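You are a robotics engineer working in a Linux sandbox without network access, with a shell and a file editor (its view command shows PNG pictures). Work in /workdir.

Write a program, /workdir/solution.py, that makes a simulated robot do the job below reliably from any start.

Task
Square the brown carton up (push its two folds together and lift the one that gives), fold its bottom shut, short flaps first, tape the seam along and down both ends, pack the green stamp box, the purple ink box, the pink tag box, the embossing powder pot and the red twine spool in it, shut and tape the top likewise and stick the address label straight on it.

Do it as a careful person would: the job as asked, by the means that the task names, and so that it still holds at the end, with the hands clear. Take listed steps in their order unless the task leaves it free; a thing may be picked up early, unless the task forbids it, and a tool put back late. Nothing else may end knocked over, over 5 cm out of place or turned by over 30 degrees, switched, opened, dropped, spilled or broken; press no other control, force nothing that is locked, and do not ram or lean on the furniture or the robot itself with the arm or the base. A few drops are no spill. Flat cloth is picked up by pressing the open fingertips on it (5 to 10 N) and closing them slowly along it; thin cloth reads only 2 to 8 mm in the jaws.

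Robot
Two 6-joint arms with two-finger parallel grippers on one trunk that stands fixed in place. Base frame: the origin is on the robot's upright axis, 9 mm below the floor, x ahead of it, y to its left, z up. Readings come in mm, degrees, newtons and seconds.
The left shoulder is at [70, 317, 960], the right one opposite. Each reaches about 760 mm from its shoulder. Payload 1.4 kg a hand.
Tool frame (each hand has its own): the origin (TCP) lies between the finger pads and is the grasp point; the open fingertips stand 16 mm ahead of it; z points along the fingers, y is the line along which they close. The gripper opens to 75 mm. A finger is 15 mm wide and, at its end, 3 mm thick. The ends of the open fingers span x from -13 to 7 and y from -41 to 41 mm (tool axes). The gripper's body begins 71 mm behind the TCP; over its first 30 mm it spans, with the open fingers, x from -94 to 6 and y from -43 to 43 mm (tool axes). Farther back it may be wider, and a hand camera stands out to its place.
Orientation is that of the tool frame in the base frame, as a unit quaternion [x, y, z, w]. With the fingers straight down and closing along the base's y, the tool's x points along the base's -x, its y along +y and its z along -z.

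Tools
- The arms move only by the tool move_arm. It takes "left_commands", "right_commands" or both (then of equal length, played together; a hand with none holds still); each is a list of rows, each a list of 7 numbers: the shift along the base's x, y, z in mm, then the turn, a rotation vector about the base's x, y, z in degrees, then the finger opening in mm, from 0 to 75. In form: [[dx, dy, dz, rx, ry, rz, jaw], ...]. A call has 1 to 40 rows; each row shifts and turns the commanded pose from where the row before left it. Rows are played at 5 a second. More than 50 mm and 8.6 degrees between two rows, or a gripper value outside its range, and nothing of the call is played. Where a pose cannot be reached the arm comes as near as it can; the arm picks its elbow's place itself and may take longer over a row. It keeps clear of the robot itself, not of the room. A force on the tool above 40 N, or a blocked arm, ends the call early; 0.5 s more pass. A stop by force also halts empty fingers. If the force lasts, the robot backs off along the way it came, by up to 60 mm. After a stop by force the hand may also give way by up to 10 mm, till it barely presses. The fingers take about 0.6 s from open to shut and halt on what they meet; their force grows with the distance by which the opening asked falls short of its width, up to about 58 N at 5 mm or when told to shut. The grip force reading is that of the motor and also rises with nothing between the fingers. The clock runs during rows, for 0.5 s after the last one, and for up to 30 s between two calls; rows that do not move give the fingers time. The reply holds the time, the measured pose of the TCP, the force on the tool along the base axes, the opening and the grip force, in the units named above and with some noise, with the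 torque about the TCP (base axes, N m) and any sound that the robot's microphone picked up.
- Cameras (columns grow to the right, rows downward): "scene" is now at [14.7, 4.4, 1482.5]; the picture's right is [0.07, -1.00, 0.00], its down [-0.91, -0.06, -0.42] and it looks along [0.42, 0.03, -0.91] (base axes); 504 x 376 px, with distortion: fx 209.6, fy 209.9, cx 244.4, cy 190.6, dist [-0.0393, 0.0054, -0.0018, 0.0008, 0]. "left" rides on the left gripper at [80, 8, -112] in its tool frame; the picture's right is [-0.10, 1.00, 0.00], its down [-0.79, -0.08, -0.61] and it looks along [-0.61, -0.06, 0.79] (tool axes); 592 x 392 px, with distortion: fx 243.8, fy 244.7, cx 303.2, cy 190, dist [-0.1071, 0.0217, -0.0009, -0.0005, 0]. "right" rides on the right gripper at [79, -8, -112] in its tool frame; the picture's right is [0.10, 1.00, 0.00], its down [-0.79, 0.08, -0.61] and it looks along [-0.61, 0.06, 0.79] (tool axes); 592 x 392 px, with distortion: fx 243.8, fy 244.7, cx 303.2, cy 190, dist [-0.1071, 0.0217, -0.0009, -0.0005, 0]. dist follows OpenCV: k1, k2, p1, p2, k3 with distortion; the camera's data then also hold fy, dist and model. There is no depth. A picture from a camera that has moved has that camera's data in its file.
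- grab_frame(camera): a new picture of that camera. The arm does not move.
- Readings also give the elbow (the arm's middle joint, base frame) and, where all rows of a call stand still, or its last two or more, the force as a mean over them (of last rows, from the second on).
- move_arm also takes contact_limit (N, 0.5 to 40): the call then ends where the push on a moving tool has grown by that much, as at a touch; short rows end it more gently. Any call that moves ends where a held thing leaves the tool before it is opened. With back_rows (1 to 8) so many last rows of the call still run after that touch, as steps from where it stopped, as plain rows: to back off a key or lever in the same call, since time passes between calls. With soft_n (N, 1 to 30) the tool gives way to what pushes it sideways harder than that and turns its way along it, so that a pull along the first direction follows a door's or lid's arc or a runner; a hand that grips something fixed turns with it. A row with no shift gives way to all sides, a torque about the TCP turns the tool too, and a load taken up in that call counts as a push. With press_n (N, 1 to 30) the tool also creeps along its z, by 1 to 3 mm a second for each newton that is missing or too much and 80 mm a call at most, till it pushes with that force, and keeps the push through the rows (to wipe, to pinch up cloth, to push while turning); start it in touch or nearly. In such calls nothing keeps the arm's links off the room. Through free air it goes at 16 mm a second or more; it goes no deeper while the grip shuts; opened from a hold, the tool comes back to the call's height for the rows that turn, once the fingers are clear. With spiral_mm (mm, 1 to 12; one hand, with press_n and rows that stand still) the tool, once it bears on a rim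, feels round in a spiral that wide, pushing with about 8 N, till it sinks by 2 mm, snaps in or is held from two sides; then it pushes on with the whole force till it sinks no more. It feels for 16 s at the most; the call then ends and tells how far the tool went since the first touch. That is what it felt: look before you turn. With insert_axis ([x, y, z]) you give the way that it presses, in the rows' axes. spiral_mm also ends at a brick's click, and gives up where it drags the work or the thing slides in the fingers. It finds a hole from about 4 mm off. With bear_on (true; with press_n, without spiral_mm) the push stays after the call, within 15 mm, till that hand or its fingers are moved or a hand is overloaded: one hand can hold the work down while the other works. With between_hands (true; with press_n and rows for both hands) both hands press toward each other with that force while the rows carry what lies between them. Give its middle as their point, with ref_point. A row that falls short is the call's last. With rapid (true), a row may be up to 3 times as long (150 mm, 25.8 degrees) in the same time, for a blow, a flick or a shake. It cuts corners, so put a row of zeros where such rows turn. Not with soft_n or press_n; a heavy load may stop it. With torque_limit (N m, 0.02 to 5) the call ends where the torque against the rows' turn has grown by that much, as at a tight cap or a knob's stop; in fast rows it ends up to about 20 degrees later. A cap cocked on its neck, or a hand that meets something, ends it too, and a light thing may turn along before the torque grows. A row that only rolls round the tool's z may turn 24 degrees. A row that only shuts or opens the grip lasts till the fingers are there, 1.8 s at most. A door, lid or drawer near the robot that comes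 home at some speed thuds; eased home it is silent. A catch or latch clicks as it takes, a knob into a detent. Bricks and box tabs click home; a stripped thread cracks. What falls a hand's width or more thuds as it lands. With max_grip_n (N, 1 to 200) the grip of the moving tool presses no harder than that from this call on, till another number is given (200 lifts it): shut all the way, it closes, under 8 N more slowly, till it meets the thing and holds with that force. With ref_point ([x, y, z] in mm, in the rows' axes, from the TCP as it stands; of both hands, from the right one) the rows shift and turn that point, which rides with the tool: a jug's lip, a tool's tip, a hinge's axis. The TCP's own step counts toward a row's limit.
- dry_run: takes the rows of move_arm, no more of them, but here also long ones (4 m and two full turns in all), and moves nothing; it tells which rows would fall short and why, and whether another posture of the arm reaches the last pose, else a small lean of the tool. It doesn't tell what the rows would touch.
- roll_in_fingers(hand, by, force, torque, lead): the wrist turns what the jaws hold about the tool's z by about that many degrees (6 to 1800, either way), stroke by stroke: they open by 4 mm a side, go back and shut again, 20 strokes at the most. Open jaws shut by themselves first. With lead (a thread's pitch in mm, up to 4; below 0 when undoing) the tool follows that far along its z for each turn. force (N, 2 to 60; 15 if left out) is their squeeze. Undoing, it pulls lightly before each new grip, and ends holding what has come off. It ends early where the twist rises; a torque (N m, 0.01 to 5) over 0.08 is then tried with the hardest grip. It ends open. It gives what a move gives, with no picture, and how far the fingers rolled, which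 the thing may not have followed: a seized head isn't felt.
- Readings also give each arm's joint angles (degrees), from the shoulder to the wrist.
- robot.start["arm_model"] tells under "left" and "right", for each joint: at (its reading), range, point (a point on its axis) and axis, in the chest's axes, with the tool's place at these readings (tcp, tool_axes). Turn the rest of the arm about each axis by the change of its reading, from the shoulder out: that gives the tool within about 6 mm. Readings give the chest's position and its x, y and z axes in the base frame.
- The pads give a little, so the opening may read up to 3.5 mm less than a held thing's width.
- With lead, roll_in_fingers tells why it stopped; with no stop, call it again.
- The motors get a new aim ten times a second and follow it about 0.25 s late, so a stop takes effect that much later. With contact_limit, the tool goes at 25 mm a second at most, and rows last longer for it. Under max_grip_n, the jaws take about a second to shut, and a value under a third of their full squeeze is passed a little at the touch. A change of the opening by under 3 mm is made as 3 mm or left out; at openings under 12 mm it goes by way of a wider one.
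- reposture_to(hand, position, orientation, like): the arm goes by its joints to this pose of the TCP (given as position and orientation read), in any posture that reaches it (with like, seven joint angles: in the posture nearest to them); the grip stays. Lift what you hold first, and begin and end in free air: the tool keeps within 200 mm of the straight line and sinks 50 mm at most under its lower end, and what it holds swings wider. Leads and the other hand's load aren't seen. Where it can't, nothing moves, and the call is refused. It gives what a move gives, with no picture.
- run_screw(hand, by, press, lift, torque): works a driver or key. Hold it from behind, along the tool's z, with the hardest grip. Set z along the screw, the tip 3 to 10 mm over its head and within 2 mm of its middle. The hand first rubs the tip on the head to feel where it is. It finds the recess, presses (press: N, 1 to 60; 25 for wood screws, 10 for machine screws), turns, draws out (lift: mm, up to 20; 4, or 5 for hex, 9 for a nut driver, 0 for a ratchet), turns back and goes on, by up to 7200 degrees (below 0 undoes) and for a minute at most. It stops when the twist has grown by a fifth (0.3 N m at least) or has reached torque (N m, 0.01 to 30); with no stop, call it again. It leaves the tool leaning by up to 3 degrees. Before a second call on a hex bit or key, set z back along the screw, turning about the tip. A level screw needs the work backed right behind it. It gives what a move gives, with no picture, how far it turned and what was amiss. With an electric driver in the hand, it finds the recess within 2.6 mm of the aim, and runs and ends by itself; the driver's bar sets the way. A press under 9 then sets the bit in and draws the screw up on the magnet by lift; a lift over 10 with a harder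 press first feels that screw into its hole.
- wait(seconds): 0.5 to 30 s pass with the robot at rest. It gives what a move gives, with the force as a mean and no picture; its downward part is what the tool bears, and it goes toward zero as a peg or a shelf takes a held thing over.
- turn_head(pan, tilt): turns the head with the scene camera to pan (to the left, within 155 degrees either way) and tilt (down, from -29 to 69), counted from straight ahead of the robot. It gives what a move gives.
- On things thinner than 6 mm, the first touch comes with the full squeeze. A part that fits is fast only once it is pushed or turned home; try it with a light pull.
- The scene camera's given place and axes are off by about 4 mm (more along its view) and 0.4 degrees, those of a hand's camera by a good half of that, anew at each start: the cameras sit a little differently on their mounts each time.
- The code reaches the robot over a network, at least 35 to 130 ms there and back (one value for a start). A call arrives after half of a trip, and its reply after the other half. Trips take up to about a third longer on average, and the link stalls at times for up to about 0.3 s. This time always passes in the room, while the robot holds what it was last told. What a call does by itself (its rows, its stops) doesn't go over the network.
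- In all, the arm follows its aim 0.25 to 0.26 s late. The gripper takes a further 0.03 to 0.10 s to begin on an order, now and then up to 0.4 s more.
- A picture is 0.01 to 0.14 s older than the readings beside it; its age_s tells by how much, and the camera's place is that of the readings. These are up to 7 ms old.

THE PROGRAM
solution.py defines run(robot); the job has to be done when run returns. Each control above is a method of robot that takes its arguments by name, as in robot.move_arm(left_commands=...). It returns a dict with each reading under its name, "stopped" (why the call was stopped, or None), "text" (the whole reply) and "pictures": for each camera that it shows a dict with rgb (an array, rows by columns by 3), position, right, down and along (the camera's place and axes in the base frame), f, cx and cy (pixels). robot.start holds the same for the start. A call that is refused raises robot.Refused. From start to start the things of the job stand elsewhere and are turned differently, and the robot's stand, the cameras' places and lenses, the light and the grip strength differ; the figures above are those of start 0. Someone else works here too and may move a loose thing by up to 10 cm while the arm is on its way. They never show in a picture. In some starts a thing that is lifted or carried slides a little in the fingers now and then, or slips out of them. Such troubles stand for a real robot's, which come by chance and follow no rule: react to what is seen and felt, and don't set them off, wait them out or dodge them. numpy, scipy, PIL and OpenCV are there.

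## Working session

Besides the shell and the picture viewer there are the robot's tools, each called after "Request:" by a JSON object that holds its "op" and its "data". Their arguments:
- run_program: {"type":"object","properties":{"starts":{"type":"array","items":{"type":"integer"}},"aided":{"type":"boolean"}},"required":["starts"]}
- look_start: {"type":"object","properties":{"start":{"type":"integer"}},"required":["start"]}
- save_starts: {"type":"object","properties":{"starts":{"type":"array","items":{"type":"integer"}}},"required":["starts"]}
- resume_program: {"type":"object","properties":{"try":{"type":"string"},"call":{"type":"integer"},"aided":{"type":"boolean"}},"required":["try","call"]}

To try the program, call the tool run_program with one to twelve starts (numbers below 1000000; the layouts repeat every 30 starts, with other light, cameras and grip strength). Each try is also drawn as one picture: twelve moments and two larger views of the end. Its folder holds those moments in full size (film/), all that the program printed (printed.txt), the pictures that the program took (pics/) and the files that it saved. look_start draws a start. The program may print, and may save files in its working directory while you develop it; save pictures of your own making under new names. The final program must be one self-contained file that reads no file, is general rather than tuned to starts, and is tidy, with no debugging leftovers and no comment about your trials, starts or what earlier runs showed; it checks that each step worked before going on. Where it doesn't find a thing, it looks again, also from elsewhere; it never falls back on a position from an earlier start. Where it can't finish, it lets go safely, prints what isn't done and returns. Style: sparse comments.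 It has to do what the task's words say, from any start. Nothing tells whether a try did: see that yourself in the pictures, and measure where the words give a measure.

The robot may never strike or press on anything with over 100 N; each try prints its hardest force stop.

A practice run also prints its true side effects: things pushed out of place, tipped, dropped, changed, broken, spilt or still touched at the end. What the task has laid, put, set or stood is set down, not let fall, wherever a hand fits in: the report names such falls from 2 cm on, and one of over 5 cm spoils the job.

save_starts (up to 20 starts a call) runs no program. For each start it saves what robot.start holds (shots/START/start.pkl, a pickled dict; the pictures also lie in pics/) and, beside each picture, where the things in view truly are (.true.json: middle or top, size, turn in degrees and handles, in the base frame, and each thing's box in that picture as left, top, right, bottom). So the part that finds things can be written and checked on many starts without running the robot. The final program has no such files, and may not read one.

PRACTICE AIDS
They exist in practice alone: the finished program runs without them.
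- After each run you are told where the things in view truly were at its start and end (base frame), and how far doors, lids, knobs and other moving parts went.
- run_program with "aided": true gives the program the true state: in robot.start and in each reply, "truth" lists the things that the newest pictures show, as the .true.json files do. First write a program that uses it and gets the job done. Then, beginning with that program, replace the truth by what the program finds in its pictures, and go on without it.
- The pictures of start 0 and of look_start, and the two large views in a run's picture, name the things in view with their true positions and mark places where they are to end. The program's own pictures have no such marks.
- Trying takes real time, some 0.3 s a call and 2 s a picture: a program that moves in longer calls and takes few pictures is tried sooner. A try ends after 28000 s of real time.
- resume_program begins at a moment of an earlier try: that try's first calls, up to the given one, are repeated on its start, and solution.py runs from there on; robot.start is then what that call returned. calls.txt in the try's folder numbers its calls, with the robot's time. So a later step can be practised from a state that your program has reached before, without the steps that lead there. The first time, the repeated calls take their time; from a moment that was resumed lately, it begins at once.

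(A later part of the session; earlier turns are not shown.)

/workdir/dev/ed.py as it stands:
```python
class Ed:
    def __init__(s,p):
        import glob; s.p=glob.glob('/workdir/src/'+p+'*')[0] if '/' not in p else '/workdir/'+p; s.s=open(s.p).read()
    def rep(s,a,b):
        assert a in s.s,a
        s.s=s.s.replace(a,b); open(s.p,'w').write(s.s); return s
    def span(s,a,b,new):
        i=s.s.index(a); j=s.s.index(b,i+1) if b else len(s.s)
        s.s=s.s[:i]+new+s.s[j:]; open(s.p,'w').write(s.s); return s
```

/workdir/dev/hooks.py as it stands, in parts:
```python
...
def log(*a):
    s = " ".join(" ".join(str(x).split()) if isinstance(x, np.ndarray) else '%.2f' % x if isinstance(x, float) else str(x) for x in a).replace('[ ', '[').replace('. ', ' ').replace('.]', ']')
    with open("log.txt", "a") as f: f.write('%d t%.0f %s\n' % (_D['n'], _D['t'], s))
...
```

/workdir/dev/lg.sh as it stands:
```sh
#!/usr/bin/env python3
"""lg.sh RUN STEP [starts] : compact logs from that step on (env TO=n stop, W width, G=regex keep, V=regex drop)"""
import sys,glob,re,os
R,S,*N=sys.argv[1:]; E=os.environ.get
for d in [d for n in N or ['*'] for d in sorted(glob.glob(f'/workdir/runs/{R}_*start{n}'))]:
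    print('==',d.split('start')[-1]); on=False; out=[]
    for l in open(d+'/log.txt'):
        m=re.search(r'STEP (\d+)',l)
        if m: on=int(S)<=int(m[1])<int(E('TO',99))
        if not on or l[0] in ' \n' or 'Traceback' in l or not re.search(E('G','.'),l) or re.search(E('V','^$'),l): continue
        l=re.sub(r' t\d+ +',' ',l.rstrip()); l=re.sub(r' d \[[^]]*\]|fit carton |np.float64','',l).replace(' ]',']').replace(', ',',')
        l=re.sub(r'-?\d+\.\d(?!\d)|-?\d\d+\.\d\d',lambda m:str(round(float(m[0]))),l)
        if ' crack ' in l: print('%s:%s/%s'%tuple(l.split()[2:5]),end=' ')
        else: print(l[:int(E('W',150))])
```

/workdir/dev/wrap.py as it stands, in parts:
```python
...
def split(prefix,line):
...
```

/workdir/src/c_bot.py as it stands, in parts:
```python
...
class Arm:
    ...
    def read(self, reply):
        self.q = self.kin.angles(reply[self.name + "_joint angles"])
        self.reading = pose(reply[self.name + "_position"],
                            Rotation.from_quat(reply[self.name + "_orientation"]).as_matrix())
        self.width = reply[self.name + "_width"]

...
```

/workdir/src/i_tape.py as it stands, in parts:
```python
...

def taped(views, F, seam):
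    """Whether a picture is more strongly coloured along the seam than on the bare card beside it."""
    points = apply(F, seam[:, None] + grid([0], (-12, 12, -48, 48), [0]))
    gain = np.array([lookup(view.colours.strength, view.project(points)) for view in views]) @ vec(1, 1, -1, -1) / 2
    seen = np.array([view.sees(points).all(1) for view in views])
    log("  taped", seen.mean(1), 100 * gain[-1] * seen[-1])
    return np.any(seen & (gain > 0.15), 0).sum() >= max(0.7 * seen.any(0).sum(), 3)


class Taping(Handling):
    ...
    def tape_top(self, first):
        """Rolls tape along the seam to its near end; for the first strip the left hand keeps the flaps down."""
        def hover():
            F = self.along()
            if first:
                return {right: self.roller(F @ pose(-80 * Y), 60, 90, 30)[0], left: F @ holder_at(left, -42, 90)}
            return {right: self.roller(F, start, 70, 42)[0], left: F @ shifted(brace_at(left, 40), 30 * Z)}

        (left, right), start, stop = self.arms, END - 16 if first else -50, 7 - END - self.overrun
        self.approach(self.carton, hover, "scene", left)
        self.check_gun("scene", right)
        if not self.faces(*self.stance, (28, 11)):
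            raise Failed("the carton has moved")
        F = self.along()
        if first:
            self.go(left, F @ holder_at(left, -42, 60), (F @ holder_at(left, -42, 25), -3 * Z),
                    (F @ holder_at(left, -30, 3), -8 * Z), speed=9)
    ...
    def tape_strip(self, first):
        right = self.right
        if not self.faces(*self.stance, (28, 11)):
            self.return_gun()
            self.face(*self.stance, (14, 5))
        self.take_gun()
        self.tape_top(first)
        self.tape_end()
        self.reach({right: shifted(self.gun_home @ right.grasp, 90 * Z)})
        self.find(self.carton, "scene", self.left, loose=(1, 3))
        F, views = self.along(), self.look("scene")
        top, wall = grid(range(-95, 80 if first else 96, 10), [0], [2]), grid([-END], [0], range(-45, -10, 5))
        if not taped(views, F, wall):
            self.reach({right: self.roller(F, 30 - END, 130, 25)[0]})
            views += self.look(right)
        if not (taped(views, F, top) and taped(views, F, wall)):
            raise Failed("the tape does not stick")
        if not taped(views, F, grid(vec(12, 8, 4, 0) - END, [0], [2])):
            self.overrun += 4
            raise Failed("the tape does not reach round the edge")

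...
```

Request:
{"op": "resume_program", "data": {"try": "100_start223", "call": 138, "aided": true}}

```text
start 223: the program ran to its end; ended at 501 s after 143 calls; force stops 0; side effects: none; picture: runs/108_start223/film.png
truly, at the start (base frame, mm): brown carton middle [517.0, 171.0, 740.0], turned -77.0 degrees; green stamp box middle [516.0, 579.0, 759.0], turned -13.0 degrees; brown carton inside top [474.0, 161.0, 817.0], turned -77.0 degrees; purple ink box middle [496.0, 494.0, 757.0], turned -13.0 degrees; pink tag box middle [475.0, 406.0, 755.0], turned -13.0 degrees; embossing powder pot middle [586.0, 520.0, 763.0], turned -13.0 degrees; red twine spool middle [565.0, 427.0, 764.0], turned -13.0 degrees; address label middle [624.0, -340.0, 813.0], turned -65.0 degrees; brown carton back bottom flap middle [464.0, 5.0, 749.0], turned to 0.0 degrees (shut 90.0, open 0.0); brown carton right bottom flap middle [474.0, -23.0, 743.0], turned to -0.0 degrees (shut 90.0, open 0.0); brown carton front bottom flap middle [431.0, 152.0, 740.0], turned to 0.0 degrees (shut 90.0, open 0.0); brown carton left bottom flap middle [428.0, 182.0, 747.0], turned to 0.0 degrees (shut 90.0, open 0.0); brown carton back wall middle [550.0, 25.0, 749.0], turned to 178.0 degrees (shut 90.0, open 0.0); brown carton left wall middle [511.0, 200.0, 747.0], turned to 2.0 degrees (shut 90.0, open 0.0); red tape gun middle [584.0, -148.0, 767.0], turned 2.0 degrees; brown carton back top flap middle [637.0, 44.0, 749.0], turned to 0.0 degrees (shut 90.0, open 0.0)
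truly, at the end (base frame, mm): brown carton middle [525.0, -20.0, 865.0], turned 35.0 degrees; brown carton inside top [481.0, 43.0, 909.0], turned 35.0 degrees; purple ink box middle [496.0, 494.0, 757.0], turned -13.0 degrees; pink tag box middle [475.0, 406.0, 755.0], turned -13.0 degrees; embossing powder pot middle [586.0, 520.0, 763.0], turned -13.0 degrees; red twine spool middle [565.0, 427.0, 764.0], turned -13.0 degrees; address label middle [624.0, -340.0, 813.0], turned -65.0 degrees; red tape gun middle [588.0, -147.0, 767.0], turned 1.0 degrees; brown carton right bottom flap middle [538.0, 82.0, 912.0], turned to 89.9 degrees (shut 90.0, open 0.0); brown carton right wall middle [569.0, 104.0, 865.0], turned to 89.7 degrees (shut 90.0, open 0.0); brown carton front top flap middle [525.0, -20.0, 776.0], turned to 0.3 degrees (shut 90.0, open 0.0); brown carton back bottom flap middle [460.0, 75.0, 915.0], turned to 90.0 degrees (shut 90.0, open 0.0); brown carton front bottom flap middle [503.0, 11.0, 915.0], turned to 90.2 degrees (shut 90.0, open 0.0); brown carton back wall middle [438.0, 107.0, 865.0], turned to 90.3 degrees (shut 90.0, open 0.0); brown carton left wall middle [394.0, -17.0, 865.0], turned to 89.7 degrees (shut 90.0, open 0.0); brown carton right top flap middle [569.0, 104.0, 780.0], turned to -0.0 degrees (shut 90.0, open 0.0)
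truly, parts that move: brown carton back bottom flap turns from 90 (shut) to 0 (open) degrees: 0 at the start, 0 to 90.6 on the way, 90 at the end; brown carton right bottom flap turns from 90 (shut) to 0 (open) degrees: -0 at the start, -0 to 100.3 on the way, 89.9 at the end; brown carton front bottom flap turns from 90 (shut) to 0 (open) degrees: 0 at the start, -0.8 to 90.3 on the way, 90.2 at the end; brown carton left bottom flap turns from 90 (shut) to 0 (open) degrees: 0 at the start, 0 to 100.7 on the way, 89.9 at the end; brown carton back wall turns from 90 (shut) to 0 (open) degrees: 178 at the start, 45 to 178 on the way, 90.3 at the end; brown carton left wall turns from 90 (shut) to 0 (open) degrees: 2 at the start, 2 to 135 on the way, 89.7 at the end; brown carton back top flap turns from 90 (shut) to 0 (open) degrees: 0 at the start, -1.5 to 1.2 on the way, 0.4 at the end; brown carton left top flap turns from 90 (shut) to 0 (open) degrees: 0 at the start, 0 to 0 on the way, 0 at the end
reached 5 281 501.2
```

```bash
cd /workdir && G='overrun|end|wall|TROUBLE|taped' W=130 dev/lg.sh 108 4
```

```text
== 223
152 overrun -7
173 end [-93 3 10]
180 wall (-58,30,7) [-120 -4 -58] [110 0 -31] snap,rip,rip
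181 wall (-58,56,0) [-123 0 -58] [114 0 -31] snap,rip,ripsnap
186 taped [1] [43 48 50 49 44 34 23]
186 taped [1] [3 44 63 64 62 63 60 59 59 60 58 58 59 58 57 56 57 57]
186 taped [1] [43 48 50 49 44 34 23]
186 taped [1] [2 0 0 1]
186 TROUBLE the tape does not reach round the edge
186 overrun -3
197 end [-96 1 10]
204 wall (-58,30,7) [-124 -1 -60] [110 2 -37] rip,rip
205 wall (-58,56,0) [-128 1 -58] [113 0 -32] rip,ripsnap
210 taped [1] [34 38 40 41 40 40 43]
210 taped [1] [67 64 63 62 62 61 61 61 60 60 58 59 58 58 58 57 57 55]
210 taped [1] [34 38 40 41 40 40 43]
210 taped [1] [66 56 48 51]
240 overrun -3
259 end [-98 4 13]
266 wall (-58,30,7) [-121 -3 -59] [110 -1 -33] rip,rip
267 wall (-58,56,0) [-123 1 -57] [114 -1 -32] rip,ripsnap
272 taped [1] [35 41 44 44 42 41 41]
272 taped [1] [64 65 64 63 62 60 60 59 58 60 60 58 58 57 57 57 55 56 56 58]
272 taped [1] [35 41 44 44 42 41 41]
272 taped [1] [62 52 49 54]
```

```bash
cd /workdir && sed -i 's/7 - END - self.overrun/8 - END - self.overrun/' src/i_tape.py; G='tack|end|TROUBLE|taped' W=130 dev/lg.sh 100 8 227; python3 - <<'E'
import glob,re,numpy as np
n=0
for f in sorted(glob.glob('/workdir/runs/*/log.txt')):
    if int(f.split('/')[3][:3])<70: continue
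    for l in open(f):
        if ' taped ' in l:
            seen,g=re.findall(r'\[([^]]*)\]',l)[:2]; g=np.array(g.split(),float)
            if len(g)==20:
                n+=1
                if (g<25).any(): print(f[14:-8],seen,g.round().astype(int))
print(n)
E
```

```text
== 227
458 tack [81 -8 9] rip,rip
460 end [-105 12 9]
473 taped [1] [16 17 18 18 17 15 12]
473 taped [1] [-3 -3 -3 -4 -4 -3 -3 -4 -4 -4 -4 -3 -3 -4 -4 -3 -3 7]
473 TROUBLE the tape does not stick
482 tack [82 -4 14]
486 tack [79 5 6]
490 tack [68 -13 6] rip,rip
492 end [-98 -13 8]
505 taped [1] [13 13 14 14 16 19 27]
507 taped [1 0] [43 42 46 0 0 0 0 0 -0 -0 -0 -0 0 0 0 0 0 0]
507 taped [1 1] [30 29 34 32 34 38 44]
545 TROUBLE the tape gun slipped out of the fingers
570 tack [-80 -2 9] rip,rip
571 end [-100 1 8]
584 taped [1] [14 14 16 18 22 28 36]
584 taped [1] [61 60 59 58 58 58 57 56 56 55 55 54 53 53 53 55 55 55 55 52]
584 taped [1] [14 14 16 18 22 28 36]Traceback (most recent call last):
  File "<stdin>", line 7, in <module>
ValueError: not enough values to unpack (expected 2, got 1)
```

```bash
cd /workdir && python3 - <<'E'
import glob,re,numpy as np
n=0
for f in sorted(glob.glob('/workdir/runs/*/log.txt')):
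    for l in open(f):
        m=re.findall(r'\[([^]]*)\]',l)
        if ' taped ' in l and len(m)==2:
            seen,g=m; g=np.array(g.split(),float)
            if len(g)==20 and len(seen.split())==1:
                n+=1
                if (g<25).any(): print(f[14:-8],seen,g.round().astype(int))
print(n)
E
```

```text
085_start138 1 [12 54 54 54 53 52 52 52 51 51 50 50 51 51 50 50 50 50 50 49]
100_start223 1 [66 65 63 63 61 60 58 59 60 59 60 58 58 59 59 58 58 60 55 16]
92
```

```bash
cd /workdir && python3 - <<'E'
import glob,re,numpy as np
n=0
for f in sorted(glob.glob('/workdir/runs/*/log.txt')):
    for l in open(f):
        m=re.findall(r'\[([^]]*)\]',l)
        if ' taped ' in l and len(m)==2:
            seen,g=m; g=np.array(g.split(),float)
            if len(g)==18 and len(seen.split())==1:
                n+=1
                if (g<30).any(): print(f[14:-8],seen,g.round().astype(int))
print(n)
E
cat > /tmp/e.py <<'E'
exec(open('/workdir/dev/ed.py').read())
e=Ed('i_')
e.rep("def taped(views, F, seam):","def taped(views, F, seam, share=0.7):").rep("max(0.7 * seen.any(0).sum(), 3)","max(share * seen.any(0).sum(), 3)")
e.rep("range(-95, 80 if first else 96, 10)","range(-85, 56 if first else 96, 10)").rep("taped(views, F, top) and","taped(views, F, top, 1) and")
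E
python3 /tmp/e.py; sed -n '/def tape_strip/,/def turn_over/p' src/i_tape.py; sed -n '1,83p' src/k_label.py
```

```text
075_start84 1 [ 2 -4 -2 -3 -2 -2 -2 -3 -2 -2 -2 -3 -3 -2 -2 -2 -2  0]
088_start157 1 [ -6   2  -6  -4  -3  -5  -8 -11 -11  -8 -10  -8  -2  -6  -3  -4  -1   0]
100_start223 1 [ 5 49 64 63 62 61 61 60 59 60 60 60 58 57 58 57 56 56]
100_start227 1 [-3 -3 -3 -4 -4 -3 -3 -4 -4 -4 -4 -3 -3 -4 -4 -3 -3  7]
108_start223 1 [ 3 44 63 64 62 63 60 59 59 60 58 58 59 58 57 56 57 57]
99
    def tape_strip(self, first):
        right = self.right
        if not self.faces(*self.stance, (28, 11)):
            self.return_gun()
            self.face(*self.stance, (14, 5))
        self.take_gun()
        self.tape_top(first)
        self.tape_end()
        self.reach({right: shifted(self.gun_home @ right.grasp, 90 * Z)})
        self.find(self.carton, "scene", self.left, loose=(1, 3))
        F, views = self.along(), self.look("scene")
        top, wall = grid(range(-85, 56 if first else 96, 10), [0], [2]), grid([-END], [0], range(-45, -10, 5))
        if not taped(views, F, wall):
            self.reach({right: self.roller(F, 30 - END, 130, 25)[0]})
            views += self.look(right)
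        if not (taped(views, F, top, 1) and taped(views, F, wall)):
            raise Failed("the tape does not stick")
        if not taped(views, F, grid(vec(12, 8, 4, 0) - END, [0], [2])):
            self.overrun += 4
            raise Failed("the tape does not reach round the edge")

    def turn_over(self):
# ---------------------------------------------------------------- the label

LABEL_END, PINCH = -57, 17
LAYING = (-20, 66), (-24, 58), (-32, 44), (-39, 28), (-43, 14), (-44, 8)


def pincher(arm, along, up, dip, swing):
    """Fingers above and below the label's end, swung to the arm's inner side in the plane of their pads."""
    return tip_at((along, 0, up), level(arm, 0, dip) @ rot(Y, -swing))


class Labelling(Packing):
    def laying(self, along, up):
        return pincher(self.right, along, up, 30, self.swing)

    def label_spot(self):
        return self.along() @ pose((0, -35, 2))

    def dab(self, x, y, up, force=0):
        return self.label_spot() @ tip_at((x, y, up), slanted(-90, 60)), -force * Z

    def take_label(self):
        """Pinches the end that stands out over the feeder, peels the label off and holds it over the carton."""
        def at(along, up, dip=44):
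            return feeder.frame @ pincher(right, LABEL_END + along, up, dip, self.swing)

        def cost(swing):
            poses = [pincher(right, LABEL_END + along, up, dip, swing)
                     for along, up, dip in ((-15, 80, 48), (-15, 0, 48), (PINCH, 0, 44))]
            q, margin = right.kin.solve(feeder.frame @ poses)
            room = right.room(q, self.obstacles(feeder), jaw=30)
            return lack(room.min(), 22) + lack(margin.min(), 12) + (swing / 5) ** 2

        def hover():
            self.swing = min(range(-20, 31, 2), key=cost)
            log("  swing", self.swing, cost(self.swing))
            return {right: at(-15, 80, 48)}

        (left, right), feeder = self.arms, self.feeder
        self.approach(feeder, hover, "scene", right, jaw=30)
        self.go(right, at(-15, 0, 48), speed=15)
        self.settle(right)
        self.go(right, at(PINCH, 0), speed=6)
        self.grip(right, 0, max_grip_n=200)
        pinch = LABEL_END + PINCH
        right.hold(Thing("address label", label_shape, feeder.values, 8),
                   pincher(right, pinch, 0, -11, self.swing), pinch * X)
        self.go(right, at(PINCH + 3, 20), at(PINCH + 14, 45), at(PINCH + 32, 80), at(PINCH + 32, 125), speed=7)
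        self.approach(self.carton, lambda: {right: self.label_spot() @ self.laying(-20, 105),
                                            left: self.dab(30, 70, 150)[0]}, "scene", left)
        if self.gauge(right, "scene", left, droop=8) < 0.2:
            right.release()
            raise Failed("the label does not come off the feeder")

    def stick_label(self):
        """Lays the label down from its far end on; the left hand pins it, and presses it on all over."""
        self.insist(self.take_label)
        (left, right), label, dab, F = self.arms, self.right.thing, self.dab, self.label_spot()
        lies = self.laying(*LAYING[0]) @ inv(right.grasp)
        F = F @ inv(frame(0, lies[1, 3], 0, azimuth(lies[:3, 1]) - 90))
        self.go(right, F @ self.laying(-20, 85), speed=10)
        self.settle(right)
        self.go(right, *[F @ self.laying(*stage) for stage in LAYING], speed=4)
        self.go(left, dab(25, 0, 30), speed=25)
        self.go(left, dab(25, 0, 2), dab(25, 0, 0, 5), speed=8)
        right.release()
        self.grip(right, 12)
        self.go(right, F @ self.laying(-85, 10), speed=5)
        self.go(right, F @ self.laying(-130, 60), speed=20)
        dabs = [dab(x, y, *stage) for x, y in grid((42, 0, -42), (-23, 23))
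                for stage in ((12,), (1,), (0, 5), (0, 5), (1,), (12,))]
        self.go(left, dab(25, 0, 1), dab(25, 0, 12), *dabs, speed=14)
        self.go(left, dab(30, 150, 90))
        self.park()
        self.find(self.carton, "scene")
        label.values = vec(*self.label_spot()[:3, 3], heading(self.along()))
        self.find(label, "scene", right)
        lies = inv(self.along()) @ label.frame
        log("  label", lies[:3, 3], heading(lies))
        if abs(heading(lies)) > 8 or (abs(apply(lies, label.corners)) > (END, HALF_WIDTH + 5, 10)).any():
            raise Failed("the label does not lie straight on the carton")
```

```bash
cd /workdir
./final.py; cp solution.py old/final_109.py; grep -n -E " log\(|snap\(|truth|open\(|pickle" solution.py; md5sum solution.py
```

```text
unused run
unused __missing__
2328 lines; longest 120
802b728b80428228e1c7e5f25be46130  solution.py
```

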